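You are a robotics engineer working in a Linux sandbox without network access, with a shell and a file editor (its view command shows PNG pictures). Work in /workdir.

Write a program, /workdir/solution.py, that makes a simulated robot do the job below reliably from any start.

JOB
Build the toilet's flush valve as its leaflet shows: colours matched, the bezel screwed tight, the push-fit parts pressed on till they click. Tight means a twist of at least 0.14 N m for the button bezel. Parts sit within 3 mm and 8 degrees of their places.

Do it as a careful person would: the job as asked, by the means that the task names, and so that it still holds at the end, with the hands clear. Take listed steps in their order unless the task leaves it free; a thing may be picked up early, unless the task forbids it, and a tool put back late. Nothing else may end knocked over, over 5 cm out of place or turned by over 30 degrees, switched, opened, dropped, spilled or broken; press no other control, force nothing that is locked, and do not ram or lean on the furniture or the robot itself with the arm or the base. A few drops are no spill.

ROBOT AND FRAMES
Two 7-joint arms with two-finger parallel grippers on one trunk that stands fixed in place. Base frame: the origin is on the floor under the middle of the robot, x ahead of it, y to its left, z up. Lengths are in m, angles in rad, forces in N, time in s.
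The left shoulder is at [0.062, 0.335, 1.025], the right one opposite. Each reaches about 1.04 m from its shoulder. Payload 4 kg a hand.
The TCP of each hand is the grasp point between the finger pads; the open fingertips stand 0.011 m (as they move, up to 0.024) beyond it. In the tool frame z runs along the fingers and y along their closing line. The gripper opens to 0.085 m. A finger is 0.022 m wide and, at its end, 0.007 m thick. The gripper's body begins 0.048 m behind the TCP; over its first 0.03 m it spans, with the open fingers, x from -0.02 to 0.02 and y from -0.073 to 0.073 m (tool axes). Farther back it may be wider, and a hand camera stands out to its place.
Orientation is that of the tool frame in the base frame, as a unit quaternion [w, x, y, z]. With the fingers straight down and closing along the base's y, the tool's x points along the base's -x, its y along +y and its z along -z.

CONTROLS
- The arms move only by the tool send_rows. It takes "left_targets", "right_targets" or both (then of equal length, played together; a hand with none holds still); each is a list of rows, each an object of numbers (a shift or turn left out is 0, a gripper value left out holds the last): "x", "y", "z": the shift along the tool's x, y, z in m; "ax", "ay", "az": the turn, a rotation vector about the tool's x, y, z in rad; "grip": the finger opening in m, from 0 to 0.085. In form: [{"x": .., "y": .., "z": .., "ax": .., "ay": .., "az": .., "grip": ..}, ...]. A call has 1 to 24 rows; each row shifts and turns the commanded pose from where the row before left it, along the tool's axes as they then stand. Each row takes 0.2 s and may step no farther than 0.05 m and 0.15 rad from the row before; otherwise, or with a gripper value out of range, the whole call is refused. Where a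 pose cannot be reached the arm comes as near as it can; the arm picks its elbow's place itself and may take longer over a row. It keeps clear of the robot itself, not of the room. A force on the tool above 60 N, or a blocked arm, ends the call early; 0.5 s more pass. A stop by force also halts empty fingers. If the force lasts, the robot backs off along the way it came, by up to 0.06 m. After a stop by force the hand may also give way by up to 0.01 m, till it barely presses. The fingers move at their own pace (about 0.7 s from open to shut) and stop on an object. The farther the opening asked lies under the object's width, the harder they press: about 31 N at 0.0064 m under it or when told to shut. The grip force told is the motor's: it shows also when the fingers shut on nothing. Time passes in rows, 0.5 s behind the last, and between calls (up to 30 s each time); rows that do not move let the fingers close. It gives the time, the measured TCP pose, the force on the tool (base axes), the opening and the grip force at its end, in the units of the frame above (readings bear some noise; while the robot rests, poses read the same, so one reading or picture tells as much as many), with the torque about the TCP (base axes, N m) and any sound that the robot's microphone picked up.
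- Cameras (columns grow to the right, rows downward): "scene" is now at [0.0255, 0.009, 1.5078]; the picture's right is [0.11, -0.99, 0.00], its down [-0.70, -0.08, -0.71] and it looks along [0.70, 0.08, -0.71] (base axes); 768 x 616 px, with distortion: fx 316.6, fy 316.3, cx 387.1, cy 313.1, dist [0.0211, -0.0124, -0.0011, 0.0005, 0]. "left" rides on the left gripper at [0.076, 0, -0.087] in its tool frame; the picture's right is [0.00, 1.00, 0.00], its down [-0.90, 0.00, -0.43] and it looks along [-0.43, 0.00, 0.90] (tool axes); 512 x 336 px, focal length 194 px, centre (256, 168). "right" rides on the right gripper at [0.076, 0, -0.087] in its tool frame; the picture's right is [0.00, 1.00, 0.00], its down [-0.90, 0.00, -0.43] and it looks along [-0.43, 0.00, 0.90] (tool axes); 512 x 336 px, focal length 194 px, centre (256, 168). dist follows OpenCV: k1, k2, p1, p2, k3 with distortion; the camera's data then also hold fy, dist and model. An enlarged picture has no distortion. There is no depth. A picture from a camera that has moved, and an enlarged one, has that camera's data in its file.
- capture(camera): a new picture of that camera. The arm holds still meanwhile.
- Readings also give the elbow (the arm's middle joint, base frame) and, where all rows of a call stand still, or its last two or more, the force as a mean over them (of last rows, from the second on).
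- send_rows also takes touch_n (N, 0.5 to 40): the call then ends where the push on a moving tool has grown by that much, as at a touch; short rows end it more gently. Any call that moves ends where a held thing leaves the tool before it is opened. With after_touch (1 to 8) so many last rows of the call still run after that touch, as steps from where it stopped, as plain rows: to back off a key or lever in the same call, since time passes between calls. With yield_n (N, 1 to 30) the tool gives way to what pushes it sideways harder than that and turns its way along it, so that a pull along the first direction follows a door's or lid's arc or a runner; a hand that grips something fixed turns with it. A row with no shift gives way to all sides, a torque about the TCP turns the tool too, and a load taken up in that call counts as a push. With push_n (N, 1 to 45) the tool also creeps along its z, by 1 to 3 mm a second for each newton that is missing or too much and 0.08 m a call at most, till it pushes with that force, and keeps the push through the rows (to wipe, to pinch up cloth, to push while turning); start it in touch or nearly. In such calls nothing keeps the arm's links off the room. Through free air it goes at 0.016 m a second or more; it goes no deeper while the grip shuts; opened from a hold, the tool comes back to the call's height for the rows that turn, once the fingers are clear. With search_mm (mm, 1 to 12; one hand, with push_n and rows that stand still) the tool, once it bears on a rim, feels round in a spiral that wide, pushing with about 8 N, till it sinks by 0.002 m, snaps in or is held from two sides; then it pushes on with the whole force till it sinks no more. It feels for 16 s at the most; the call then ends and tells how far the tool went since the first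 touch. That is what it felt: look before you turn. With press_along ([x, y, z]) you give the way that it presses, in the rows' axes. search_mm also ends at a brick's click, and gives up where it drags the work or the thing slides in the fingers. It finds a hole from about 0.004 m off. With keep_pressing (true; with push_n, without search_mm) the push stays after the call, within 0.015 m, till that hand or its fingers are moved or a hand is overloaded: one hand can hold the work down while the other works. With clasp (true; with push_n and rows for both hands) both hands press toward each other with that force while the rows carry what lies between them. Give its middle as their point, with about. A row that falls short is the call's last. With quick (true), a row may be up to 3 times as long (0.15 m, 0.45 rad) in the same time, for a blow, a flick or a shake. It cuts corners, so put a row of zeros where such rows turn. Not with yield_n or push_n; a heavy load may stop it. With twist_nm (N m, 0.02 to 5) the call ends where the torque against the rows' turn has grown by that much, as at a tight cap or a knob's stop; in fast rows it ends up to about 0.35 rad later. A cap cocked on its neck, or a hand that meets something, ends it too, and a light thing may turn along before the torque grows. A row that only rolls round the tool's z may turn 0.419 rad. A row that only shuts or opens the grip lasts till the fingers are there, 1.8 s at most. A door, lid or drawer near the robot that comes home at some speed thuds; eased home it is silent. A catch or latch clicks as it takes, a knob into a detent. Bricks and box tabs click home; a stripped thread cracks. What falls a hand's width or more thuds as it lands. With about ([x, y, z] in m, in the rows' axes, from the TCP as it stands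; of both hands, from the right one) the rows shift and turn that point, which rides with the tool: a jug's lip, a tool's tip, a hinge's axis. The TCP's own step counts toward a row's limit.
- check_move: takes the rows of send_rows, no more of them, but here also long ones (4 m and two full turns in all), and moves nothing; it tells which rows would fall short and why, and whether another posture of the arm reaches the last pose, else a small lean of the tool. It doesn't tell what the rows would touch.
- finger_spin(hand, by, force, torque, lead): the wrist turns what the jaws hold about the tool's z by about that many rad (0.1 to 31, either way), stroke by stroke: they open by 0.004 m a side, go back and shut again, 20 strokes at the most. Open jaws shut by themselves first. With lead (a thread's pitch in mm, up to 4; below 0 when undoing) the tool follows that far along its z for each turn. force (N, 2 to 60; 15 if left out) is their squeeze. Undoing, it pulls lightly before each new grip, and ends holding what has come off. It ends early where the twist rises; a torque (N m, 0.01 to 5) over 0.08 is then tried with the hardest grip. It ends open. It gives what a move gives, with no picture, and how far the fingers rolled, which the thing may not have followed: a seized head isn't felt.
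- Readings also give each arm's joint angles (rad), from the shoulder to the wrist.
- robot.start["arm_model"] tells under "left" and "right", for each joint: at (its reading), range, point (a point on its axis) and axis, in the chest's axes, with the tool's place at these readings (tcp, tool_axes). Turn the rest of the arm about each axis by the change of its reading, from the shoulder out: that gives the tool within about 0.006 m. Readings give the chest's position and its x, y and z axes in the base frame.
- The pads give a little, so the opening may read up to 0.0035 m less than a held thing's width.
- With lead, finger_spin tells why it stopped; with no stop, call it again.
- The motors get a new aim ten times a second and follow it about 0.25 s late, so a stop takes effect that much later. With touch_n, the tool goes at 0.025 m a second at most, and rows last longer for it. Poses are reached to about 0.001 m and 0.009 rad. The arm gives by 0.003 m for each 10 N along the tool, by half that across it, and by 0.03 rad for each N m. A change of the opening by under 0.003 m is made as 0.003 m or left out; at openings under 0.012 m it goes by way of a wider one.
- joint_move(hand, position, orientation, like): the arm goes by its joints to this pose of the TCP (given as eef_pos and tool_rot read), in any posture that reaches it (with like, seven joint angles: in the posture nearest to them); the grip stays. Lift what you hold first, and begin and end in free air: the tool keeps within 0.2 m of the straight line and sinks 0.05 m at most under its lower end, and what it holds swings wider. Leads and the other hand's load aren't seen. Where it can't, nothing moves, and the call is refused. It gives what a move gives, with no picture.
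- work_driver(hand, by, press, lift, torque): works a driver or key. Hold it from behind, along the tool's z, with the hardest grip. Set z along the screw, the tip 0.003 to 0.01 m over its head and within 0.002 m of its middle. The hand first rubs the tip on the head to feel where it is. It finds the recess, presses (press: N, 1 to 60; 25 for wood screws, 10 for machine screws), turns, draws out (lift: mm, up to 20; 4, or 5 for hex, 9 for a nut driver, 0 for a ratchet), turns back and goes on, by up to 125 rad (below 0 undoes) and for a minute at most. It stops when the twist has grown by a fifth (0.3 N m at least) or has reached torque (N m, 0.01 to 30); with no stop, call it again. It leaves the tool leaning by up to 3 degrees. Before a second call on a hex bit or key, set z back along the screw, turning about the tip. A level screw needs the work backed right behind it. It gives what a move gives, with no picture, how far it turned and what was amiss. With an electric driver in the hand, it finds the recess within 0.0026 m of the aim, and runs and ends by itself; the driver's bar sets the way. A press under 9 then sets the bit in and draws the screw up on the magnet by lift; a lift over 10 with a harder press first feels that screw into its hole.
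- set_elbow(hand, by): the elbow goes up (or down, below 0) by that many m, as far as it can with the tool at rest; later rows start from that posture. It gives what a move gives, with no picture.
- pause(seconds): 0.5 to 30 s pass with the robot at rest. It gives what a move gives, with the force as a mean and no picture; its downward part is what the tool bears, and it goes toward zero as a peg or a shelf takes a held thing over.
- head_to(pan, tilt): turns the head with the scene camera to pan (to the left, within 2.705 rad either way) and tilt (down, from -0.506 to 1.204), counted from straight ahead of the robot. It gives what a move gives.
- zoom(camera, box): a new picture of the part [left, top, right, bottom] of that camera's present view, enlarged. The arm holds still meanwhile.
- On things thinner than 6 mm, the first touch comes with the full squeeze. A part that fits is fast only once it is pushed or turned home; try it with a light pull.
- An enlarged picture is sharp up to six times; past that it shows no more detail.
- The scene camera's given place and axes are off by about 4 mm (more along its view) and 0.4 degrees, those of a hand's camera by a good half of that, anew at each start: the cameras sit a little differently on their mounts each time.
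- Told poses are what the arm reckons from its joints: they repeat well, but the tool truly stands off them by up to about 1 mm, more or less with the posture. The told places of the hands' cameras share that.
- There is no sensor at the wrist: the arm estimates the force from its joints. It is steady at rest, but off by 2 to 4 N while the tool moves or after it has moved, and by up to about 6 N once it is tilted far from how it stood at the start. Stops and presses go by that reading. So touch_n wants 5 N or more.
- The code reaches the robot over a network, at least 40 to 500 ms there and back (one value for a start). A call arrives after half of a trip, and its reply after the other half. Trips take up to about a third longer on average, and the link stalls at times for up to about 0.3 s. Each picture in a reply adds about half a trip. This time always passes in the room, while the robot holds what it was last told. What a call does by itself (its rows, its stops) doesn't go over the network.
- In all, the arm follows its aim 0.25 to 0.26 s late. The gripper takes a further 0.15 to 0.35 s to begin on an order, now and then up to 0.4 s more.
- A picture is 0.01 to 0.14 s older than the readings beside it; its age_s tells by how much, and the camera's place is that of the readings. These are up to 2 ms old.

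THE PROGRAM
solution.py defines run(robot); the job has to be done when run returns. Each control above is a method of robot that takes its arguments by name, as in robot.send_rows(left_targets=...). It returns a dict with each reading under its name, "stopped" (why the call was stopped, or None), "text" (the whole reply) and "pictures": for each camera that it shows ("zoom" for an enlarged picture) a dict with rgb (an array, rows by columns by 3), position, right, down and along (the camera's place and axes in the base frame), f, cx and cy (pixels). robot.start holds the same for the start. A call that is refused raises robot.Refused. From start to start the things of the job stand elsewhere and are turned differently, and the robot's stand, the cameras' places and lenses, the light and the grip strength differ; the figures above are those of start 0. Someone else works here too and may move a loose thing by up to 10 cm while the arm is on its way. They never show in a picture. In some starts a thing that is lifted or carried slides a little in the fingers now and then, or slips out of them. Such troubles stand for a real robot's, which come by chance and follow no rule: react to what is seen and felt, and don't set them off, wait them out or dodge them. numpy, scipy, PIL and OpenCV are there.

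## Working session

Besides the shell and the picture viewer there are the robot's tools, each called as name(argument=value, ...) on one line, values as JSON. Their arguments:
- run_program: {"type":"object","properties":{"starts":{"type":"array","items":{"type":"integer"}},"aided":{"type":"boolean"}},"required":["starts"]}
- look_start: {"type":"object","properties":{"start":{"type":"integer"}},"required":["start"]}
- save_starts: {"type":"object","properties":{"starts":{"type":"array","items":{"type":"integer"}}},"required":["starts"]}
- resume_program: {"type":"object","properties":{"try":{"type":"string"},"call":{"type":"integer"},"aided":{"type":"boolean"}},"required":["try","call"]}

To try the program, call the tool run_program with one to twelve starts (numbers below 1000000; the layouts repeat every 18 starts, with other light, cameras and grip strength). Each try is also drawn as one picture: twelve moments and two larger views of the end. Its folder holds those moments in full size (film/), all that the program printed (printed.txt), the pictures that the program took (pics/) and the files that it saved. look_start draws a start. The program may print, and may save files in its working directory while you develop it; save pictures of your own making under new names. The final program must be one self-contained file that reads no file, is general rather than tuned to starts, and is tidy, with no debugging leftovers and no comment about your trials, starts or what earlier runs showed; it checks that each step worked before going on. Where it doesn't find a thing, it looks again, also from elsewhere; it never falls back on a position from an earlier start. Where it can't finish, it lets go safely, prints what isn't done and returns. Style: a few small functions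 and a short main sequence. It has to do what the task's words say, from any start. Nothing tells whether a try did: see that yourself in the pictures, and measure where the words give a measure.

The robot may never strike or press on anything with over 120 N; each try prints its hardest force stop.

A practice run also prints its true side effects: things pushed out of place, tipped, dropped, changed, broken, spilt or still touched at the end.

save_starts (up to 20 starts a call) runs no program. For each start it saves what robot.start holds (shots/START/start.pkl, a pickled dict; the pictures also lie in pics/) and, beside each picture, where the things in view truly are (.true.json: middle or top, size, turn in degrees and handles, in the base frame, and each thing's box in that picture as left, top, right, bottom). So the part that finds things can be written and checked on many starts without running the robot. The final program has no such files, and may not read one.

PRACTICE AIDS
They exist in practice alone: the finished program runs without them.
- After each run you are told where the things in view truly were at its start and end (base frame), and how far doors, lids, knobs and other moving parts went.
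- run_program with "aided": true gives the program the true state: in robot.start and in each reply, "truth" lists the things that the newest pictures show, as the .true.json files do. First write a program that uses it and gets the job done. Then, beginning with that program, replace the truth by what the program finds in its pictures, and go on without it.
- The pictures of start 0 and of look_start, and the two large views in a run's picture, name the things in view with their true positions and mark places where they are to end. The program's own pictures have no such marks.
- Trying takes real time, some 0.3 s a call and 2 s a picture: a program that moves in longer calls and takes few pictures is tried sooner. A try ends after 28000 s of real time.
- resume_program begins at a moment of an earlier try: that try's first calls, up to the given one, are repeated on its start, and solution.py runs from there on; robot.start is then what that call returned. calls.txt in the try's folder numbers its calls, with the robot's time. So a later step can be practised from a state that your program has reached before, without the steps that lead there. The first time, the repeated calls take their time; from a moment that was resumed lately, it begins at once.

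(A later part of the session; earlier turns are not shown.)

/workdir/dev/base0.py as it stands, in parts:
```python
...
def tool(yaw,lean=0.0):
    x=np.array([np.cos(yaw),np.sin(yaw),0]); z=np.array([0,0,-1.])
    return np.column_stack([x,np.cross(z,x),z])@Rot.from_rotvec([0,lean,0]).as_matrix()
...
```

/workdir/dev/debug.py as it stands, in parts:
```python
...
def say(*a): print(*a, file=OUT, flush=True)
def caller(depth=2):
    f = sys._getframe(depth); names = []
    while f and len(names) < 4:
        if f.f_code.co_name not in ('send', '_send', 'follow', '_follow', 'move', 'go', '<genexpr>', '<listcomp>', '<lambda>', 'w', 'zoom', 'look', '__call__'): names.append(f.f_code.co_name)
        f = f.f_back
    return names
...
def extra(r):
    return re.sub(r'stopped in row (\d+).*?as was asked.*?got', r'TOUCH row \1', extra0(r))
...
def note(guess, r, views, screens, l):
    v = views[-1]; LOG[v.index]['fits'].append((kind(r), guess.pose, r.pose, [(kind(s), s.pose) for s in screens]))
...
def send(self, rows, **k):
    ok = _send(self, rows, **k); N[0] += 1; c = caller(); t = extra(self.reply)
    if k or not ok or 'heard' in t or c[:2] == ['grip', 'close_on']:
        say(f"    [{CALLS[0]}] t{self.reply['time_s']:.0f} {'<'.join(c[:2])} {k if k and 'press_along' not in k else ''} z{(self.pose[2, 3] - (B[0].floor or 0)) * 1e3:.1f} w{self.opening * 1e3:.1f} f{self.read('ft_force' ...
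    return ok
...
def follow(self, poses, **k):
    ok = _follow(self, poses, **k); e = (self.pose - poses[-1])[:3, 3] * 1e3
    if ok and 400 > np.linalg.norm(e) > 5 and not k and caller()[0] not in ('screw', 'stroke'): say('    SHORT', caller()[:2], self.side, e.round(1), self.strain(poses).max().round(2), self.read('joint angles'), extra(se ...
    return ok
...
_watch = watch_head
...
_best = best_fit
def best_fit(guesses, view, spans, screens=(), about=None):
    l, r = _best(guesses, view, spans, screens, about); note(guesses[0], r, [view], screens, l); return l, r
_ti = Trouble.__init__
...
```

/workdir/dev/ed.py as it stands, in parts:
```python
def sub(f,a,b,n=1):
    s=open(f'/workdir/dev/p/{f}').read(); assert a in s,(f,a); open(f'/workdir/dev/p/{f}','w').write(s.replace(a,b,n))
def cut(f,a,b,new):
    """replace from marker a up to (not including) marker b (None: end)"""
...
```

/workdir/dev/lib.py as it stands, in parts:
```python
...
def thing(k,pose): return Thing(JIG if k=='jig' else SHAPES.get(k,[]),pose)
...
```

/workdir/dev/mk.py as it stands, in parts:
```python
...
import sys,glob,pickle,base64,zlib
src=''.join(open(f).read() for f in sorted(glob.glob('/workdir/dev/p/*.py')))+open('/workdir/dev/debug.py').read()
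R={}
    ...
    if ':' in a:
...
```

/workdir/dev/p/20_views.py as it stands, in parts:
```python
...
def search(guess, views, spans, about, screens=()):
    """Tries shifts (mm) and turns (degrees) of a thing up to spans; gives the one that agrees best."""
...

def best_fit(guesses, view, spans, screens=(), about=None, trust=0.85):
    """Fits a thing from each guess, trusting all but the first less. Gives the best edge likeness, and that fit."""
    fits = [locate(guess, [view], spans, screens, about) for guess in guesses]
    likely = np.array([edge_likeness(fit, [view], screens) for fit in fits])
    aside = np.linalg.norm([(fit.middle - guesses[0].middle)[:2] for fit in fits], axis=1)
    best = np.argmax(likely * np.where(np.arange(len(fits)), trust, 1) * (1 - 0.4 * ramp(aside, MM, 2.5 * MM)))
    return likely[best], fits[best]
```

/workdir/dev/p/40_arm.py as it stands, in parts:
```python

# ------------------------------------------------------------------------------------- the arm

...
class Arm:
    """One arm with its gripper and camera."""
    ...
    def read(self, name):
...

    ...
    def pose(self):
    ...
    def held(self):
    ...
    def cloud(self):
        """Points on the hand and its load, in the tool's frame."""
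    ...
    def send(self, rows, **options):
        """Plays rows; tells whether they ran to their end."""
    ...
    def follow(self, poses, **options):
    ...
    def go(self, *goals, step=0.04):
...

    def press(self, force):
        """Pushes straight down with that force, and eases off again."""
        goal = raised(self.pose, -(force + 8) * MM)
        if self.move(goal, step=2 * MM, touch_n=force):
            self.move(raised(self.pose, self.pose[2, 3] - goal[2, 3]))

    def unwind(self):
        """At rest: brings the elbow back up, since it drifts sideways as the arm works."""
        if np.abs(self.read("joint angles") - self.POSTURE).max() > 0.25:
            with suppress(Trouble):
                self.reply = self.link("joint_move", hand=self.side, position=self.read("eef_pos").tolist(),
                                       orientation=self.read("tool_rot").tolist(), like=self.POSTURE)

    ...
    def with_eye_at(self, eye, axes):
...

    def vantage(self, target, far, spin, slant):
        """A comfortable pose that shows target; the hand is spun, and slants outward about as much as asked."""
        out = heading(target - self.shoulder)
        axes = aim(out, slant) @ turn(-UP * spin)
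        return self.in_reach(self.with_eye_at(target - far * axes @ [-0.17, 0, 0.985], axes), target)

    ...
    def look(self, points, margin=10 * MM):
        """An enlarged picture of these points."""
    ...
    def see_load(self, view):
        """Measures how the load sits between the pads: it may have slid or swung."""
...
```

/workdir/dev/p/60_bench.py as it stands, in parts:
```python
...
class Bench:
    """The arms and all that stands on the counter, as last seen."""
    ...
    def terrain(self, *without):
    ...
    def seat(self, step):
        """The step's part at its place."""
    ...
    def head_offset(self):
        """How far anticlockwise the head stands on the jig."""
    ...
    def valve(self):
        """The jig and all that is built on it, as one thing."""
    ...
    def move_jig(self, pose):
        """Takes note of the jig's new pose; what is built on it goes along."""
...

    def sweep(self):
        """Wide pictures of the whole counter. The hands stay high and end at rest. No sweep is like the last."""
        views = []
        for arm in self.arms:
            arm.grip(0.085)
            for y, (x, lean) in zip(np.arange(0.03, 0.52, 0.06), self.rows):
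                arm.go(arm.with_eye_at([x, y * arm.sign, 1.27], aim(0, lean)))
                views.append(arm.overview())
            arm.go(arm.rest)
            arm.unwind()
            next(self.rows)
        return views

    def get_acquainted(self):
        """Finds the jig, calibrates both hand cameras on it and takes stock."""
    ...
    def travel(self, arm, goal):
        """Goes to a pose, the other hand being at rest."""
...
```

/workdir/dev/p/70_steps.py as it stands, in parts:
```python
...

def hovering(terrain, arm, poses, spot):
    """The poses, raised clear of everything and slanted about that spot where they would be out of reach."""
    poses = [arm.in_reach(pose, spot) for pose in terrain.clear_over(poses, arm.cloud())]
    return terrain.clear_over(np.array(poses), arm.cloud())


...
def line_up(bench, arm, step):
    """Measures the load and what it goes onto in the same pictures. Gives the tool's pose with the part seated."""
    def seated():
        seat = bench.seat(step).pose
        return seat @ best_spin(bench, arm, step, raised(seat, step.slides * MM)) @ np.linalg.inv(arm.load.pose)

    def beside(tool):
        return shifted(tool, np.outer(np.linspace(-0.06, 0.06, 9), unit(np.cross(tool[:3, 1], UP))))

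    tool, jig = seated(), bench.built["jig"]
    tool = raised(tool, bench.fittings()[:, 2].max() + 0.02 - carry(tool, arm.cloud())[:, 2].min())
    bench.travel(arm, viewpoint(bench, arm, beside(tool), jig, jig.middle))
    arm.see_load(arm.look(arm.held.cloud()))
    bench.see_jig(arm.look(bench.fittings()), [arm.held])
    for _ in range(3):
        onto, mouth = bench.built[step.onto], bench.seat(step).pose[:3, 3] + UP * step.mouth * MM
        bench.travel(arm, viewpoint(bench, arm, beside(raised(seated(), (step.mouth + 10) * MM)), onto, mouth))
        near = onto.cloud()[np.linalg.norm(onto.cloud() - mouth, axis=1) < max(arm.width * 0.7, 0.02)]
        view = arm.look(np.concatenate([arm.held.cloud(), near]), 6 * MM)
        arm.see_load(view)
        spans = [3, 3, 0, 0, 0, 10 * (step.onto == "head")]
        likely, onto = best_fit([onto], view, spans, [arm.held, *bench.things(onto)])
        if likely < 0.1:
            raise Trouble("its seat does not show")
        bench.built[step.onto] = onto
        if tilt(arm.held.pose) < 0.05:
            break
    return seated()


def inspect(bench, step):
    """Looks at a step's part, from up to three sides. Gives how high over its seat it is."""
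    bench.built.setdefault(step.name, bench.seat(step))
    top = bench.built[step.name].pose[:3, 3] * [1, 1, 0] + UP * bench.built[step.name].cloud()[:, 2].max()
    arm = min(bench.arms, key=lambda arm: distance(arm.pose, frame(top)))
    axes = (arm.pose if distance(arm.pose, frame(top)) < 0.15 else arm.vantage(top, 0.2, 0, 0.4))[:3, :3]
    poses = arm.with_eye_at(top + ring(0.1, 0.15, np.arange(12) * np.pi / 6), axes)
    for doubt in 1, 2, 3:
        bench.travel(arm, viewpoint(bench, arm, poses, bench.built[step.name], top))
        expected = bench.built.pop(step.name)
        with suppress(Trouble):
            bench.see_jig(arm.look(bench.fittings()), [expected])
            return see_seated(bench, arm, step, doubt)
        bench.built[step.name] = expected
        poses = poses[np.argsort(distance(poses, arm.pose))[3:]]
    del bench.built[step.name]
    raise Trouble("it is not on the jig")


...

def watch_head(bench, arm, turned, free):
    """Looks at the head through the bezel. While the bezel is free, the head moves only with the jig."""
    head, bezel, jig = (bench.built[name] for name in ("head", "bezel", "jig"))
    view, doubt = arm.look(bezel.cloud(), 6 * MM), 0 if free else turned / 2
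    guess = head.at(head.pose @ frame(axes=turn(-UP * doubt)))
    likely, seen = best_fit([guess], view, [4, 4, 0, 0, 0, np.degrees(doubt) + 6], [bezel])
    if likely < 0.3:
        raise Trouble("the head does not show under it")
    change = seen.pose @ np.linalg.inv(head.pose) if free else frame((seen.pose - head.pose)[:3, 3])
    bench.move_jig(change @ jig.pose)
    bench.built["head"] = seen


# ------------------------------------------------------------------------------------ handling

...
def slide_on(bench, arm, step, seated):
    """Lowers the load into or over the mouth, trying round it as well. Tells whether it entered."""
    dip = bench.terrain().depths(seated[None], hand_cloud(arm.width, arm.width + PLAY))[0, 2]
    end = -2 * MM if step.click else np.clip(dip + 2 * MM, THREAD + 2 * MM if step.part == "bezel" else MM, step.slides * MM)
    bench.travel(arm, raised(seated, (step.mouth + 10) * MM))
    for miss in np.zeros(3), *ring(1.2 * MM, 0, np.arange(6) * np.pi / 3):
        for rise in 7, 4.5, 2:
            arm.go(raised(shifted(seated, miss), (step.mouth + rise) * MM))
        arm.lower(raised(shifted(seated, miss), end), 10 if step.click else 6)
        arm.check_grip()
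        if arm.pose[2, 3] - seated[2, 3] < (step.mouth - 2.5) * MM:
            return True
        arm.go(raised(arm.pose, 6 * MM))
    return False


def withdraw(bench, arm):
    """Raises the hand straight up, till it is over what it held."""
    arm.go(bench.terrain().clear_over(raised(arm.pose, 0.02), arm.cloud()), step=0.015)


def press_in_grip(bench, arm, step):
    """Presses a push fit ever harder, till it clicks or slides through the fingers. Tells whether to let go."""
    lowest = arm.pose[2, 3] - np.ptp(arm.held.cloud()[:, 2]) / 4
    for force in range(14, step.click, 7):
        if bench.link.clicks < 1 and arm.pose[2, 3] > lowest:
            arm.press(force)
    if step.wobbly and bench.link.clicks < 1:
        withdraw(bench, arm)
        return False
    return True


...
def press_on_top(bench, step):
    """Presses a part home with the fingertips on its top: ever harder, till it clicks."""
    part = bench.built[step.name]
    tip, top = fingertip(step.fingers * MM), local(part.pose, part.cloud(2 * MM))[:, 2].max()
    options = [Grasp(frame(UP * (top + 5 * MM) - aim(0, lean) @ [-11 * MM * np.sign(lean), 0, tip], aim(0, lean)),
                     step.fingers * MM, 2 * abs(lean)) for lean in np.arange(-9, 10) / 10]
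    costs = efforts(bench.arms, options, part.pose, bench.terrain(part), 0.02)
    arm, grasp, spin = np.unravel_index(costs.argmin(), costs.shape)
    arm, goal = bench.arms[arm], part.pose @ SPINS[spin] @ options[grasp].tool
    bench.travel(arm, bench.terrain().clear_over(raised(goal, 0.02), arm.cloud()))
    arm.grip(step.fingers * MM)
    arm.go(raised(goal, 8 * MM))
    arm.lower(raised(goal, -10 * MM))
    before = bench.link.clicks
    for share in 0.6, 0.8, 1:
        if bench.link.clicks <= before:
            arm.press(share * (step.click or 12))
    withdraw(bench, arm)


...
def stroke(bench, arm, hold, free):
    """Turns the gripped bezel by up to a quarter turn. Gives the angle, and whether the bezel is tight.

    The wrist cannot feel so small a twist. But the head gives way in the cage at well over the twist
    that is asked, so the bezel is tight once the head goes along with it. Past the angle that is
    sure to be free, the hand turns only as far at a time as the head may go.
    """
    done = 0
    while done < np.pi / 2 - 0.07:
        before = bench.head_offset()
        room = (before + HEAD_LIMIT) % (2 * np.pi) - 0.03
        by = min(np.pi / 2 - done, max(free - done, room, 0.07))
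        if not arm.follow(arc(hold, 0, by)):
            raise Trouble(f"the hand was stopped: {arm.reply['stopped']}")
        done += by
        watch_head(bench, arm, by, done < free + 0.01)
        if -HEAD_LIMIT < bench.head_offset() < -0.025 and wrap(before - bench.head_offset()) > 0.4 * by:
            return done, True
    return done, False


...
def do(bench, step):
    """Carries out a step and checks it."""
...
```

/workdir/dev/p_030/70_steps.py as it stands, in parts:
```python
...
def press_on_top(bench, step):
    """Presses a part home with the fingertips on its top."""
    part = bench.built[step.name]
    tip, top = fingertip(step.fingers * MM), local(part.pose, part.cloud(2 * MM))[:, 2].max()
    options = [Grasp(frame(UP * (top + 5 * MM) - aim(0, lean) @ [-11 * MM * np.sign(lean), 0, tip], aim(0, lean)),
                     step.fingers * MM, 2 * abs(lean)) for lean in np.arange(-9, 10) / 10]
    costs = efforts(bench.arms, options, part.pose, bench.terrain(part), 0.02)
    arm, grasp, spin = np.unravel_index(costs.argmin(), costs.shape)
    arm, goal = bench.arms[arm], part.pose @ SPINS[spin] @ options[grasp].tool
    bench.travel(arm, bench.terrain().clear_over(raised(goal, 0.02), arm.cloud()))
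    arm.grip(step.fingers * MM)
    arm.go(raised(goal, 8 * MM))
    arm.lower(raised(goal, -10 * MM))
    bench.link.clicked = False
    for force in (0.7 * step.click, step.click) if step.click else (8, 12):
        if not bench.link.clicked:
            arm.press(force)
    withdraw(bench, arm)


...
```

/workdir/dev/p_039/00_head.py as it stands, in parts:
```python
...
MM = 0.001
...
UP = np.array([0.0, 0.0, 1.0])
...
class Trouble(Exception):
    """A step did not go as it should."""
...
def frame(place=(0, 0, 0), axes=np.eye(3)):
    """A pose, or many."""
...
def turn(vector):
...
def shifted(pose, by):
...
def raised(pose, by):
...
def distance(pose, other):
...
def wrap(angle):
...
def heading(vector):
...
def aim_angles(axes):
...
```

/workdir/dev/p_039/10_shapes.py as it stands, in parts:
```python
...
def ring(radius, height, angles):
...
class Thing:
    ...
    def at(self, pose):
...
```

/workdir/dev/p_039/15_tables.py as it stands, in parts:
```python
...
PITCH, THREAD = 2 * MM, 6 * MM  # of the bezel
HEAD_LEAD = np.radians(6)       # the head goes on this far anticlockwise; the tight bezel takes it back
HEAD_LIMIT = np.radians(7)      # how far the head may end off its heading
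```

```bash
cd /workdir; cat > /tmp/e2.py <<'EOF'
exec(open('/workdir/dev/ed.py').read())
sub('40_arm.py','    def vantage(self','''    def spin(self, pose):
        """How far the hand is turned from facing outward, at that pose."""
        return wrap(aim_angles(pose[:3, :3])[0] - heading(pose[:3, 3] - self.shoulder))

    def vantage(self''')
sub('60_bench.py','    def sweep(self):','''    def note(self, name, seen):
        """Takes note of a built thing as it was seen: a shift is the whole jig's, a turn is its own."""
        self.move_jig(shifted(self.built["jig"].pose, (seen.pose - self.built[name].pose)[:3, 3]))
        self.built[name] = seen

    def sweep(self):''')
cut('70_steps.py','    tool, jig = seated(), bench.built["jig"]','    arm.see_load(arm.look(arm.held.cloud()))','''    top = summit(bench.valve())
    bench.travel(arm, hovering(bench.terrain(), arm, arm.vantage(top, 0.28, arm.spin(seated()), 0.4)[None], top)[0])
''')
sub('70_steps.py','        bench.built[step.onto] = onto\n','        bench.note(step.onto, onto)\n')
cut('70_steps.py','    bench.built.setdefault(step.name','    for doubt in 1, 2, 3','''    top = summit(bench.built.setdefault(step.name, bench.seat(step)))
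    arm = min(bench.arms, key=lambda arm: distance(arm.pose, frame(top)))
    axes = arm.vantage(top, 0.2, np.clip(arm.spin(arm.pose), -1.2, 1.2), 0.4)[:3, :3]
    poses = arm.with_eye_at(top + ring(0.1, 0.15, np.arange(12) * np.pi / 6), axes)
''')
sub('70_steps.py','def hovering(','''def summit(thing):
    """The point on an upright thing's axis that is level with its top."""
    return thing.pose[:3, 3] * [1, 1, 0] + UP * thing.cloud()[:, 2].max()


def hovering(''')
cut('70_steps.py','def watch_head(','# ---------------------------------------------------------------------------------'+'--- handling','''def watch_head(bench, arm, doubt):
    """Looks through the bezel at the head, which may have turned clockwise by up to twice the doubt."""
    head, bezel = bench.built["head"], bench.built["bezel"]
    view, guess = arm.look(bezel.cloud(), 6 * MM), head.at(head.pose @ frame(axes=turn(-UP * doubt)))
    likely, seen = best_fit([guess], view, [4, 4, 0, 0, 0, np.degrees(doubt) + 8], [bezel])
    if likely < 0.3:
        raise Trouble("the head does not show under it")
    bench.note("head", seen)


''')
sub('70_steps.py','watch_head(bench, arm, by, done < free + 0.01)','watch_head(bench, arm, by / 2 * (done > free + 0.01))')
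sub('70_steps.py','-HEAD_LIMIT < bench.head_offset() < -0.025 and','-HEAD_LIMIT < bench.head_offset() < 0 and')
sub('15_tables.py','HEAD_LEAD = np.radians(6)       #','HEAD_LEAD = np.radians(5.5)     #')
sub('15_tables.py','HEAD_LIMIT = np.radians(7)      #','HEAD_LIMIT = np.radians(6)      #')
s=open('/workdir/dev/debug.py').read()
s=s.replace("def watch_head(bench, arm, turned, free):\n    _watch(bench, arm, turned, free);","def watch_head(bench, arm, doubt):\n    turned, free = sys._getframe(1).f_locals.get('by', 0), doubt == 0; _watch(bench, arm, doubt);")
s=s.replace("def best_fit(guesses, view, spans, screens=(), about=None):\n    l, r = _best(guesses, view, spans, screens, about)","def best_fit(guesses, view, spans, screens=(), about=None, trust=0.85):\n    l, r = _best(guesses, view, spans, screens, about, trust)")
open('/workdir/dev/debug.py','w').write(s)
EOF
python /tmp/e2.py; for r in 039_start4 039_start14 039_start5; do echo "## $r"; /tmp/lg.sh $r "== tube" "XXXX" 170 | grep -v "look_over\|plan\|see_jig\|unwind" | tail -42; done
```

```text
## 039_start4
 pic452 line_up tube 0.63 moved [-1.1 -1.5 0. ] err[ 1.1 -0.1 -0.3] tilt 0.0/180
 slide_on seated z157.0 aim[-0.96 0.45 0. ] mouth 10
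 [1884] t2948 lower<slide_on T10 z155.1 w42.0 f[ 1. -0.4 0.2] 
 in: True off [ 0.1 0.5 -1.9]
 [1885] t2950 press<press_in_grip T14 z155.3 w42.0 f[-0.8 -1.1 0.7] TOUCH row 7
 [1886] t2953 press<press_in_grip T21 z152.2 w42.0 f[ 1.3 -0.6 -0.3] heard: pop | TOUCH row 11
 [1887] t2957 press<press_in_grip T28 z131.9 w41.6 f[-2.8 -2.5 19. ] heard: snap
 [1888] t2958 press<press_in_grip z132.8 w28.4 f[ 0.7 -1.3 -1.2] heard: pop | stopped in row 1 (left hand): the held thing left the tool
 pic454 see_seated funnel 0.25 moved [ 0.6 -1.3 3.1] err[-0.4 0.5 -1.7] tilt 0.4/11
 TROUBLE 1895 ['see_seated', 'inspect', 'inspect'] it does not show on its seat
 pic456 see_seated funnel 0.31 moved [ 0.2 -1.9 5.5] err[-0.4 0.1 0.7] tilt 3.3/11
 TROUBLE 1900 ['see_seated', 'inspect', 'inspect'] it does not show on its seat
 pic458 see_seated funnel 0.52 moved [ 1. -1.6 6.7] err[0.8 0.9 1.9] tilt 11.6/11
 rise 6.7
 [1909] t2983 lower<press_on_top T6.0 z180.2 w32.3 f[ 0.8 -0.8 2.4] 
 [1910] t2986 press<press_on_top T20.4 z171.3 w29.3 f[ 1.8 -2.9 2.8] TOUCH row 14
 [1911] t2990 press<press_on_top T27.200000000000003 z164.9 w33.2 f[2.2 0.4 1.6] TOUCH row 14
 [1912] t2994 press<press_on_top T34 z163.5 w33.6 f[-0.7 1.3 3.4] TOUCH row 15
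 pic460 see_seated funnel 0.32 moved [-1.1 0.1 0.7] err[ 1.5 0.5 -2.1] tilt 0.6/11
 TROUBLE 1918 ['see_seated', 'inspect', 'inspect'] it does not show on its seat
 pic462 see_seated funnel 0.41 moved [-1. 0.2 -0.2] err[ 1.4 0.7 -3. ] tilt 2.6/11
 TROUBLE 1923 ['see_seated', 'inspect', 'inspect'] it does not show on its seat
 pic464 see_seated funnel 0.72 moved [-0.5 -1.6 3.5] err[ 2.2 -0.6 0.7] tilt 10.7/11
 rise 3.5
 TROUBLE 1928 ['do', 'do', 'persist'] it is not down on its seat
 pic484 see_seated funnel 0.34 moved [0.6 0.7 5. ] err[3. 1.8 2.2] tilt 1.0/11
 TROUBLE 1997 ['see_seated', 'inspect', 'inspect'] it does not show on its seat
 pic486 see_seated funnel 0.46 moved [-0.8 0.4 -0. ] err[ 1.7 1.5 -2.8] tilt 4.8/11
 rise -0.0
 stock err[1.8 1.8 0.7] tilt 0.0/0 yaw 85.3/85.0 []
== funnel call 2002 cpu 808
 pic488 see_seated funnel 0.32 moved [0.6 0.6 5. ] err[3.1 1.4 2.2] tilt 0.9/11
 TROUBLE 2007 ['see_seated', 'inspect', 'inspect'] it does not show on its seat
 pic490 see_seated funnel 0.30 moved [-1.3 -0.4 0.6] err[ 1.1 0.8 -2.2] tilt 1.9/11
 TROUBLE 2012 ['see_seated', 'inspect', 'inspect'] it does not show on its seat
 pic492 see_seated funnel 0.53 moved [-0.3 -0.7 -0.2] err[ 2.8 0.7 -3. ] tilt 10.1/11
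 rise -0.2
 [2021] t3167 lower<press_on_top T6.0 z172.8 w33.2 f[ 1.2 -2.1 0.7] 
 [2022] t3170 press<press_on_top T20.4 z170.2 w36.0 f[-0.5 -1.6 1.5] TOUCH row 11
 [2023] t3173 press<press_on_top T27.200000000000003 z169.3 w28.4 f[ 3.8 -0.4 3.1] heard: snap | TOUCH row 15
 pic494 see_seated funnel 0.76 moved [-0.3 -0.7 -1. ] err[ 0.6 -1.4 1.2] tilt 0.1/0
 rise -1.0
## 039_start14
== tube call 786 cpu 190
 pic167 see_load tube 0.69 moved [ 0.2 -0.4 -0. ] err[-1.3 -0.8 0.7] tilt 0.5/0
 pic169 see_load tube 0.62 moved [ 0.3 -0.1 -0.1] err[-0. -1.1 1. ] tilt 0.3/0
 pic169 line_up jig 0.64 moved [0.7 0.4 0. ] err[ 0.2 -1.2 0.8] tilt 0.0/0 yaw 126.7/127.0
 slide_on seated z89.7 aim[-0.06 0.31 -0. ] mouth 16
 [815] t1320 lower<slide_on T10 z91.1 w28.8 f[-2.1 0.4 5.6] 
 in: True off [ 0.2 -0.5 1.3]
 [816] t1322 press<press_in_grip T14 z91.2 w28.8 f[-0.2 -0.1 2.3] TOUCH row 7
 [817] t1325 press<press_in_grip T21 z89.7 w28.8 f[-0.8 1.1 2.2] heard: snap | TOUCH row 11
 pic171 see_seated tube 0.68 moved [-0.1 0.4 -0.3] err[-0.7 -2.4 -0.5] tilt 0.9/0
 rise -0.3
== funnel call 824 cpu 201
 pic174 see_load funnel 0.79 moved [ 0.1 -0.5 0. ] err[-0. -0.6 -0.1] tilt 0.5/0
 pic176 see_load funnel 0.75 moved [ 0.4 0.2 -0. ] err[ 0.5 -1. -0.3] tilt 0.5/0
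 pic176 line_up tube 0.77 moved [ 0. 0. -0.] err[ 0.6 -0.5 -0.2] tilt 0.0/0
 slide_on seated z155.8 aim[0.29 0.3 0. ] mouth 10
 [852] t1382 lower<slide_on T10 z155.1 w41.5 f[-2.2 -0.3 4.4] 
 in: True off [ 0.4 -0.1 -0.7]
 [853] t1384 press<press_in_grip T14 z154.8 w41.5 f[-1.9 0.5 6.3] TOUCH row 8
 [854] t1388 press<press_in_grip T21 z138.4 w40.3 f[-0.7 0. 17.8] heard: snap
 SHORT ['press', 'press_in_grip'] right [ -0.4 -0.1 -12.5] 0.0 [ 0.674 0.651 0.248 1.248 -0.108 0.956 -0.152] 
 pic178 see_seated funnel 0.71 moved [ 0.1 0.5 -0.6] err[ 0.2 -0.1 1.7] tilt 0.2/0
 rise -0.6
## 039_start5
== tube call 1233 cpu 530
 pic291 see_load tube 0.76 moved [-0.6 0.1 0.2] err[-1. 0.3 0.4] tilt 0.2/0
 pic293 see_load tube 0.73 moved [-0.2 -0.2 0. ] err[-1. 0.9 -0.6] tilt 0.6/0
 pic293 line_up jig 0.74 moved [0.1 0. 0. ] err[-0.6 -0.1 0.4] tilt 0.0/0 yaw 112.1/112.0
 slide_on seated z96.9 aim[-0.49 -0.01 0. ] mouth 16
 [1260] t2029 lower<slide_on T10 z98.4 w28.1 f[-3.4 -0.3 4.4] 
 in: True off [-0.1 -0.2 1.5]
 [1261] t2031 press<press_in_grip T14 z97.1 w28.1 f[-5.5 0.1 -0.8] heard: snap | TOUCH row 7
 pic295 see_seated tube 0.75 moved [1.3 1.1 0.3] err[-1.1 0.5 -0.3] tilt 0.3/0
 rise 0.3
== funnel call 1268 cpu 542
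 pic298 see_load funnel 0.77 moved [-0.2 0.4 0. ] err[-0.6 1.9 0.7] tilt 0.2/0
 pic300 see_load funnel 0.74 moved [ 0.1 -0. -0. ] err[-1.1 1.5 0.4] tilt 0.5/1
 pic300 line_up tube 0.64 moved [-0.2 0.1 -0. ] err[-1.6 2. -0.6] tilt 0.0/0
 slide_on seated z159.5 aim[-0.14 0.3 0. ] mouth 10
 [1296] t2090 lower<slide_on T10 z158.9 w41.3 f[-0.8 2.9 2.1] 
 in: True off [ 0.2 -0.2 -0.6]
 [1297] t2092 press<press_in_grip T14 z158.8 w41.3 f[-1.6 2.3 1.6] TOUCH row 7
 [1298] t2095 press<press_in_grip T21 z154.1 w40.8 f[-1.1 1.5 -1.6] heard: snap | TOUCH row 11
 pic302 see_seated funnel 0.66 moved [ 0.4 -0.2 -0.4] err[-0.9 1.8 1.5] tilt 0.1/0
 rise -0.4
```

```bash
cd /workdir; cat > dev/exp4.py <<'EOF'

def probe(bench, arm):
    p0 = arm.pose; arm.reply = arm.link('pause', seconds=1); f0 = arm.read('ft_force'); p0 = arm.pose
    say('probe aim', aim_angles(p0[:3, :3]).round(2), 'z', p0[:3, 2].round(2), f0)
    tot = np.zeros(3)
    for d in [(0, 0, -2)] * 4 + [(0, 0, 2)] * 4 + [(1, 0, 0)] * 2 + [(-1, 0, 0)] * 4 + [(1, 0, 0)] * 2 + [(0, 1, 0)] * 2 + [(0, -1, 0)] * 4 + [(0, 1, 0)] * 2:
        tot += d; x, y, z = np.array(d) * MM @ p0[:3, :3]
        arm.send([dict(x=x, y=y, z=z), {}, {}, {}])
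        say('  cmd', tot, 'moved', ((arm.pose - p0)[:3, 3] * 1e3).round(2), 'f', (arm.read('ft_force') - f0).round(1), 'tq', arm.read('wrist_torque').round(2))
_pig = press_in_grip
def press_in_grip(bench, arm, step):
    r = _pig(bench, arm, step); probe(bench, arm); return r
_grasps = grasps
@cache
def grasps(name): return [g for g in _grasps(name) if 0.55 < np.arccos(-g.tool[2, 2]) < 0.65 and g.tool[0, 2] > 0]
def _run(robot):
    bench = Bench(robot); bench.get_acquainted()
    for _ in range(2):
        bench.link.clicks = 0; do(bench, bench.todo[0]); bench.todo.pop(0)
EOF
python dev/mk.py 039_start14:786 dev/exp4.py
```

```text
130501 [1265.8]
```

resume_program(try="039_start14", call=786, aided=true)

```text
start 14: the program ran to its end; ended at 1466 s after 127 calls; force stops 0; side effects: none; picture: runs/040_start14/film.png
truly, at the start (base frame, m): flush valve outlet middle [0.679, -0.079, 0.876], turned 127.0 degrees; seal washer middle [0.599, 0.167, 0.843], turned -96.0 degrees; lift piston middle [0.709, 0.241, 0.873], turned -96.0 degrees; blue float middle [0.716, -0.376, 0.854], turned -18.0 degrees; blue push rod middle [0.75, -0.483, 0.852], turned -33.0 degrees; green float middle [0.653, -0.321, 0.847], turned -10.0 degrees; green push rod middle [0.746, -0.423, 0.852], turned 156.0 degrees; valve cage middle [0.718, 0.326, 0.882], turned -96.0 degrees; valve head middle [0.616, 0.336, 0.849], turned -96.0 degrees; button bezel middle [0.608, 0.251, 0.841], turned -96.0 degrees; overflow tube middle [0.677, 0.146, 0.879], turned -39.0 degrees; overflow funnel middle [0.724, -0.298, 0.85], turned -90.0 degrees; float stop middle [0.71, -0.245, 0.834], turned 37.0 degrees; float stop middle [0.601, -0.246, 0.834], turned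 157.0 degrees; large flush button middle [0.607, -0.473, 0.842], turned 165.0 degrees; small flush button middle [0.676, -0.505, 0.842], turned 167.0 degrees
truly, at the end (base frame, m): flush valve outlet middle [0.678, -0.079, 0.876], turned 127.0 degrees; lift piston middle [0.678, -0.08, 0.904], turned -164.0 degrees; blue float middle [0.698, -0.152, 0.88], turned 69.0 degrees; green float middle [0.743, -0.118, 0.873], turned 116.0 degrees; valve cage middle [0.678, -0.079, 0.908], turned 177.0 degrees; valve head middle [0.678, -0.08, 0.967], turned 119.0 degrees; button bezel middle [0.678, -0.08, 0.979], turned -142.0 degrees; overflow tube middle [0.63, -0.015, 0.906], turned -85.0 degrees; overflow funnel middle [0.63, -0.015, 0.959], turned -144.0 degrees; float stop middle [0.743, -0.118, 0.923], turned -78.0 degrees; float stop middle [0.698, -0.152, 0.923], turned 114.0 degrees; large flush button middle [0.682, -0.088, 0.994], turned -149.0 degrees; small flush button middle [0.671, -0.068, 0.994], turned -135.0 degrees; silver ring middle [0.83, -0.14, 0.832], turned -90.0 degrees; reading glasses middle [0.86, 0.0, 0.849], turned -78.0 degrees; rechargeable battery middle [0.85, -0.265, 0.853], turned -80.0 degrees
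MB 246 cpu 18 pics 14 last funnel
```

```bash
cd /workdir; grep -v "look_over" runs/040_start14/log.txt | cut -c1-150 | sed 's/  */ /g'
```

```text
== tube call 790 cpu 1
 plan 0.6 left aim[ 0.87 0.6 -0. ] flaw 0.0 w0.028 
 plan 0.6 left aim[ 0.87 0.6 -0. ] flaw 0.0 w0.028 
 [804] t1299 lower<take {'touch_n': 6.0} z55.4 w34.4 f[ 0.2 -2.7 1.6] tq0.30 
 [805] t1300 grip<close_on z56.1 w27.9 f[-2.2 -1.1 -1.7] tq0.19 
 pic2 see_load tube like 0.72 moved [ 0.2 -0.5 0.1] err[-0.6 -0.9 1. ] tilt 21.2/21
 pic3 see_jig jig like 0.48 moved [-0.9 -0.5 -0. ] err[-1.1 -1.2 0.8] tilt 0.0/0 yaw 126.7/127.0
 pic4 see_load tube like 0.80 moved [ 0.2 -0.1 -0. ] err[-0.8 -0.6 0.1] tilt 0.4/0
 pic4 line_up jig like 0.64 moved [0.6 0.3 0. ] err[-0.4 -0.9 0.8] tilt 0.0/0 yaw 126.7/127.0
 slide_on seated z82.1 aim[ 0.11 0.61 -0. ] mouth 16
 [819] t1323 lower<slide_on {'touch_n': 10} z83.3 w27.9 f[-2.7 -0.1 5. ] tq0.16 
 in: True off [0.5 0.2 1.2]
 [820] t1325 press<press_in_grip {'touch_n': 14} z82.1 w27.9 f[-2.5 0.3 2.3] tq0.35 heard: snap | TOUCH row 7
probe aim [ 0.11 0.61 -0. ] z [ 0.57 0.06 -0.82] [-0.5 0.5 1.2]
 cmd [ 0. 0. -2.] moved [0. 0. 0.] f [0.3 0.3 2.5] tq [-0.2 0.36 0.27]
 cmd [ 0. 0. -4.] moved [0. 0. 0.] f [-0.3 0.8 5. ] tq [-0.16 0.39 0.26]
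 cmd [ 0. 0. -6.] moved [0. 0. 0.] f [-1.1 1.4 7.8] tq [-0.14 0.42 0.2 ]
 cmd [ 0. 0. -8.] moved [-0.1 0. 0.1] f [-1.6 1.9 10.2] tq [-0.12 0.48 0.21]
 cmd [ 0. 0. -6.] moved [-0.1 0. 0.1] f [-1.4 1.6 9. ] tq [-0.12 0.42 0.21]
 cmd [ 0. 0. -4.] moved [-0.1 0. 0.1] f [-0.6 1.2 6.2] tq [-0.16 0.37 0.19]
 cmd [ 0. 0. -2.] moved [0. 0. 0.1] f [0. 0.7 3.6] tq [-0.2 0.3 0.23]
 cmd [0. 0. 0.] moved [0. 0. 0.1] f [-0.3 0.4 -0.2] tq [-0.17 0.1 0.2 ]
 cmd [1. 0. 0.] moved [0.1 0. 0.2] f [-2.5 1.1 0.1] tq [-0.22 0.13 0.29]
 cmd [2. 0. 0.] moved [0.1 0. 0.2] f [-4.7 1.8 0.5] tq [-0.22 0.16 0.31]
 cmd [1. 0. 0.] moved [0.2 0. 0.2] f [-2.7 1.1 0.3] tq [-0.21 0.2 0.29]
 cmd [0. 0. 0.] moved [0.2 0. 0.2] f [-0.5 0.3 -0.3] tq [-0.2 0.24 0.26]
 cmd [-1. 0. 0.] moved [0.1 0. 0.2] f [ 2.5 -0.4 -0.4] tq [-0.22 0.22 0.25]
 cmd [-2. 0. 0.] moved [0. 0. 0.2] f [ 4.6 -1.2 -0.9] tq [-0.18 0.23 0.26]
 cmd [-1. 0. 0.] moved [0. 0. 0.2] f [ 2.8 -0.6 -0.5] tq [-0.2 0.22 0.27]
 cmd [0. 0. 0.] moved [0.1 0. 0.2] f [ 0.2 0.2 -0.1] tq [-0.2 0.25 0.28]
 cmd [0. 1. 0.] moved [0.1 0.1 0.2] f [ 0.3 -2.4 -0.5] tq [-0.22 0.23 0.26]
 cmd [0. 2. 0.] moved [0.1 0.1 0.2] f [ 0.9 -3.3 -0.1] tq [-0.23 0.28 0.27]
 cmd [0. 1. 0.] moved [0.1 0.1 0.2] f [ 0.5 -2.5 -0.4] tq [-0.22 0.26 0.23]
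 cmd [0. 0. 0.] moved [0.1 0.1 0.2] f [-0.3 -0.5 -0.2] tq [-0.21 0.28 0.22]
 cmd [ 0. -1. 0.] moved [0.1 0. 0.2] f [-0.9 2.5 0.1] tq [-0.21 0.31 0.23]
 cmd [ 0. -2. 0.] moved [0.1 0. 0.3] f [-1.5 4. 0.3] tq [-0.26 0.3 0.25]
 cmd [ 0. -1. 0.] moved [0.1 0. 0.3] f [-1. 2.6 0.1] tq [-0.22 0.3 0.28]
 cmd [0. 0. 0.] moved [0.1 0. 0.2] f [-0.1 0.7 -0.3] tq [-0.23 0.29 0.29]
 pic5 see_jig jig like 0.45 moved [-0.6 -1. 0. ] err[-1.1 -2. 0.8] tilt 0.0/0 yaw 127.2/127.0
 pic6 see_seated tube like 0.56 moved [-0.2 0.6 -0.1] err[-1.7 -1.7 -0.3] tilt 0.9/0
 rise -0.1
== funnel call 852 cpu 10
 plan 0.6 right aim[ 1.22 0.6 -0. ] flaw 0.0 w0.042 
 plan 0.6 right aim[0.87 0.6 0. ] flaw 0.0 w0.042 
 [864] t1395 lower<take {'touch_n': 6.0} z42.7 w48.4 f[0.8 1.6 2.8] tq-0.08 
 [865] t1396 grip<close_on z42.7 w41.5 f[1.6 3.4 2.1] tq-0.12 
 pic9 see_load funnel like 0.82 moved [ 0.3 -0.6 -0.1] err[-0.1 0. 0.4] tilt 14.6/15
 pic10 see_jig jig like 0.49 moved [0.7 1.3 0. ] err[-0.3 -0.6 0.8] tilt 0.0/0 yaw 126.4/127.0
 pic11 see_load funnel like 0.80 moved [ 0.3 -0.5 -0. ] err[-0.6 -0.6 0.6] tilt 0.4/0
 pic11 line_up tube like 0.62 moved [ 0. -0.3 -0. ] err[ 0.2 -0.5 -0.2] tilt 0.0/0
 slide_on seated z153.7 aim[0.11 0.59 0. ] mouth 10
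 [879] t1418 lower<slide_on {'touch_n': 10} z152.9 w41.5 f[-0.1 3. 5.3] tq-0.41 
 in: True off [ 0.2 -0.5 -0.8]
 [880] t1420 press<press_in_grip {'touch_n': 14} z152.7 w41.5 f[0.4 1.4 5.8] tq-0.26 TOUCH row 7
 [881] t1423 press<press_in_grip {'touch_n': 21} z142.3 w40.3 f[ 1.3 -0.6 4.4] tq0.08 heard: snap | TOUCH row 15
probe aim [0.11 0.6 0.01] z [ 0.56 0.07 -0.83] [6.4 0.5 3.6]
 cmd [ 0. 0. -2.] moved [0. 0. 0.] f [-0.6 -0.1 2.6] tq [0.11 0.44 0.06]
 cmd [ 0. 0. -4.] moved [0. 0. 0.] f [-1.6 -0.4 5.2] tq [0.03 0.41 0.04]
 cmd [ 0. 0. -6.] moved [ 0.1 0.1 -0.1] f [-4.1 -0.9 8.1] tq [-0.05 0.43 0.01]
 cmd [ 0. 0. -8.] moved [ 0.1 0.1 -0.1] f [-5. -1.3 10.9] tq [-0.09 0.47 -0.01]
 cmd [ 0. 0. -6.] moved [ 0. 0. -0.1] f [-2.8 -0.9 7.9] tq [-0.09 0.38 0.01]
 cmd [ 0. 0. -4.] moved [ 0. 0. -0.1] f [-1.7 -0.5 5.4] tq [0.05 0.37 0.07]
 cmd [ 0. 0. -2.] moved [0. 0.1 0. ] f [-0.5 -0.3 2.4] tq [0.2 0.39 0.09]
 cmd [0. 0. 0.] moved [0. 0.1 0. ] f [ 0.4 0.1 -0.2] tq [0.24 0.39 0.07]
 cmd [1. 0. 0.] moved [0. 0.1 0. ] f [-1.5 -0.4 0.2] tq [0.23 0.38 0.09]
 cmd [2. 0. 0.] moved [0.1 0.1 0.1] f [-3.9 -1. 0.1] tq [0.27 0.4 0.08]
 cmd [1. 0. 0.] moved [-0.1 0.1 0.1] f [-3. -1.1 -0.7] tq [0.37 0.34 0.1 ]
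 cmd [0. 0. 0.] moved [-0.1 0.1 0.1] f [-2.9 -1.1 -0.6] tq [0.34 0.33 0.08]
 cmd [-1. 0. 0.] moved [-0.2 0.1 0.1] f [-0.8 -0.6 -1.1] tq [0.36 0.35 0.09]
 cmd [-2. 0. 0.] moved [-1. 0.2 0.2] f [-0.7 0.8 -0.9] tq [ 0.17 0.35 -0.1 ]
 cmd [-1. 0. 0.] moved [-1. 0.2 0.2] f [-0.8 0.8 -0.5] tq [ 0.14 0.39 -0.1 ]
 cmd [0. 0. 0.] moved [-1. 0.2 0.2] f [-2.5 0.6 -0.2] tq [ 0.16 0.41 -0.11]
 cmd [0. 1. 0.] moved [-0.9 0.3 0.2] f [-5.3 -2. 0.3] tq [ 0.14 0.38 -0.12]
 cmd [0. 2. 0.] moved [-0.9 0.3 0.2] f [-4.3 -2.9 0.4] tq [ 0.14 0.37 -0.11]
 cmd [0. 1. 0.] moved [-0.9 0.3 0.2] f [-3.7 -1.8 0.2] tq [ 0.13 0.39 -0.13]
 cmd [0. 0. 0.] moved [-1. 0.3 0.2] f [-3.3 -0.5 0. ] tq [ 0.13 0.38 -0.16]
 cmd [ 0. -1. 0.] moved [-1. 0.2 0.3] f [-4.8 2.2 0.2] tq [ 0.14 0.36 -0.16]
 cmd [ 0. -2. 0.] moved [-1. 0. 0.3] f [-4.5 3.7 0. ] tq [ 0.13 0.37 -0.13]
 cmd [ 0. -1. 0.] moved [-1. 0.1 0.3] f [-4.9 2.8 0.1] tq [ 0.13 0.37 -0.12]
 cmd [0. 0. 0.] moved [-0.9 0.2 0.3] f [-5.5 1.1 0.3] tq [ 0.1 0.36 -0.1 ]
 pic12 see_jig jig like 0.46 moved [-0.7 0.2 -0. ] err[-0. -0.7 0.8] tilt 0.0/0 yaw 126.8/127.0
 pic13 see_seated funnel like 0.73 moved [ 0.2 -0.5 -0.7] err[ 0.3 -1.2 1.7] tilt 0.1/0
 rise -0.7
```

```bash
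cd /workdir; cat > /tmp/e3.py <<'EOF'
exec(open('/workdir/dev/ed.py').read())
cut('40_arm.py','    def press(self, force):','    def unwind(','''    def press(self, force, depth):
        """Pushes straight down, giving way sideways, till a click, that force or that depth. Then eases off."""
        start = aimed = self.pose
        calm, clicks = self.read("ft_force") * [1, 1, 0], self.link.clicks
        while self.link.clicks <= clicks and self.pose[2, 3] > max(start[2, 3] - depth, aimed[2, 3] + 0):
            pass

''')
cut('40_arm.py','    def press(self, force, depth):','    def unwind(','''    def press(self, force, depth):
        """Pushes straight down, giving way sideways, till a click, that force or that depth. Then eases off."""
        start = aimed = self.pose
        calm, clicks = self.read("ft_force") * [1, 1, 0], self.link.clicks
        for _ in range(16):
            push = self.read("ft_force") - calm
            if self.link.clicks > clicks or push[2] > force - 2 or self.pose[2, 3] < start[2, 3] - depth:
                break
            before, aimed = aimed, shifted(aimed, (push * [0.3, 0.3, 0] - 3 * UP) * MM)
            if not self.follow(np.array([before, aimed])):
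                return
        self.follow(np.linspace(aimed, frame(self.pose[:3, 3], start[:3, :3]), 4))

''')
cut('70_steps.py','def press_in_grip(','    if step.wobbly','''def press_in_grip(bench, arm, step):
    """Presses a push fit till it clicks or slides through the fingers. Tells whether to let go."""
    if step.click and bench.link.clicks < 1:
        arm.press(step.click, 3 * MM + np.ptp(arm.held.cloud()[:, 2]) / 6)
''')
cut('70_steps.py','    before = bench.link.clicks\n','    withdraw(bench, arm)','''    arm.press(step.click or 12, (step.mouth + 5) * MM)
''')
sub('70_steps.py','with the fingertips on its top: ever harder, till it clicks.','with the fingertips on its top.')
sub('70_steps.py','''        if arm.pose[2, 3] - seated[2, 3] < (step.mouth - 2.5) * MM:
            return True
        arm.go(raised(arm.pose, 6 * MM))
''','''        depth = seated[2, 3] + step.mouth * MM - arm.pose[2, 3]
        if depth > 2.5 * MM:
            return True
        arm.go(raised(arm.pose, 6 * MM))
        if depth < -3.5 * MM:
            break
''')
s=open('/workdir/dev/debug.py').read()
s+='''
_press = Arm.press
def press(self, force, depth):
    TRACE[:] = [[]]; p0 = self.pose; c = caller()[0]; _press(self, force, depth); t = TRACE.pop()
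    say(f"    [{CALLS[0]}] PRESS {c} " + ' '.join(f"{f[2]:.0f}({f[0]:.0f},{f[1]:.0f})z{(z - p0[2, 3]) * 1e3:.1f}{s}" for f, z, s in t))
Arm.press = press; TRACE = []
'''
s=s.replace("t = extra(self.reply)\n    if k or","t = extra(self.reply)\n    if TRACE: TRACE[0].append((self.read('ft_force'), self.pose[2, 3], ''.join(re.findall('heard: (.*?)(?:$|\\|)', t)).upper())); return ok\n    if k or")
s=s.replace("not in ('screw', 'stroke')","not in ('screw', 'stroke', 'press')")
open('/workdir/dev/debug.py','w').write(s)
s=open('/tmp/sum.py').read()
s=s.replace("        if m:=re.search(r\"heard: (\\w+)\",l)","""        if 'PRESS' in l: e=l.split()[3:]; k=max(range(len(e)),key=lambda i:float(e[i].split('(')[0])); out.append(l.split()[2][6]+':'+e[k].split('z')[0]+'z'+re.sub('[A-Z, ]','',e[-1].split('z')[-1])+' '+' '.join(re.findall('SNAP|POP|CLICK',l)))
        if m:=re.search(r\"heard: (\\w+)\",l)""")
open('/tmp/sum.py','w').write(s)
EOF
python /tmp/e3.py; grep -n "TRACE" dev/debug.py | cut -c1-200; python dev/mk.py
```

```text
46:    if TRACE: TRACE[0].append((self.read('ft_force'), self.pose[2, 3], ''.join(re.findall('heard: (.*?)(?:$|\|)', t)).upper())); return ok
144:    TRACE[:] = [[]]; p0 = self.pose; c = caller()[0]; _press(self, force, depth); t = TRACE.pop()
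146:Arm.press = press; TRACE = []
90904 []s:1684: SyntaxWarning: invalid escape sequence '\|'
```

```bash
cd /workdir; sed -i "s/re.findall('heard: (.\*?)(?:\$|\\\\|)', t)/re.findall('heard: ([a-z, ]*)', t)/" dev/debug.py; grep -n "if TRACE" dev/debug.py | cut -c1-200; python dev/mk.py
```

```text
46:    if TRACE: TRACE[0].append((self.read('ft_force'), self.pose[2, 3], ''.join(re.findall('heard: (.*?)(?:$|\|)', t)).upper())); return ok
90904 []
s:1684: SyntaxWarning: invalid escape sequence '\|'
```

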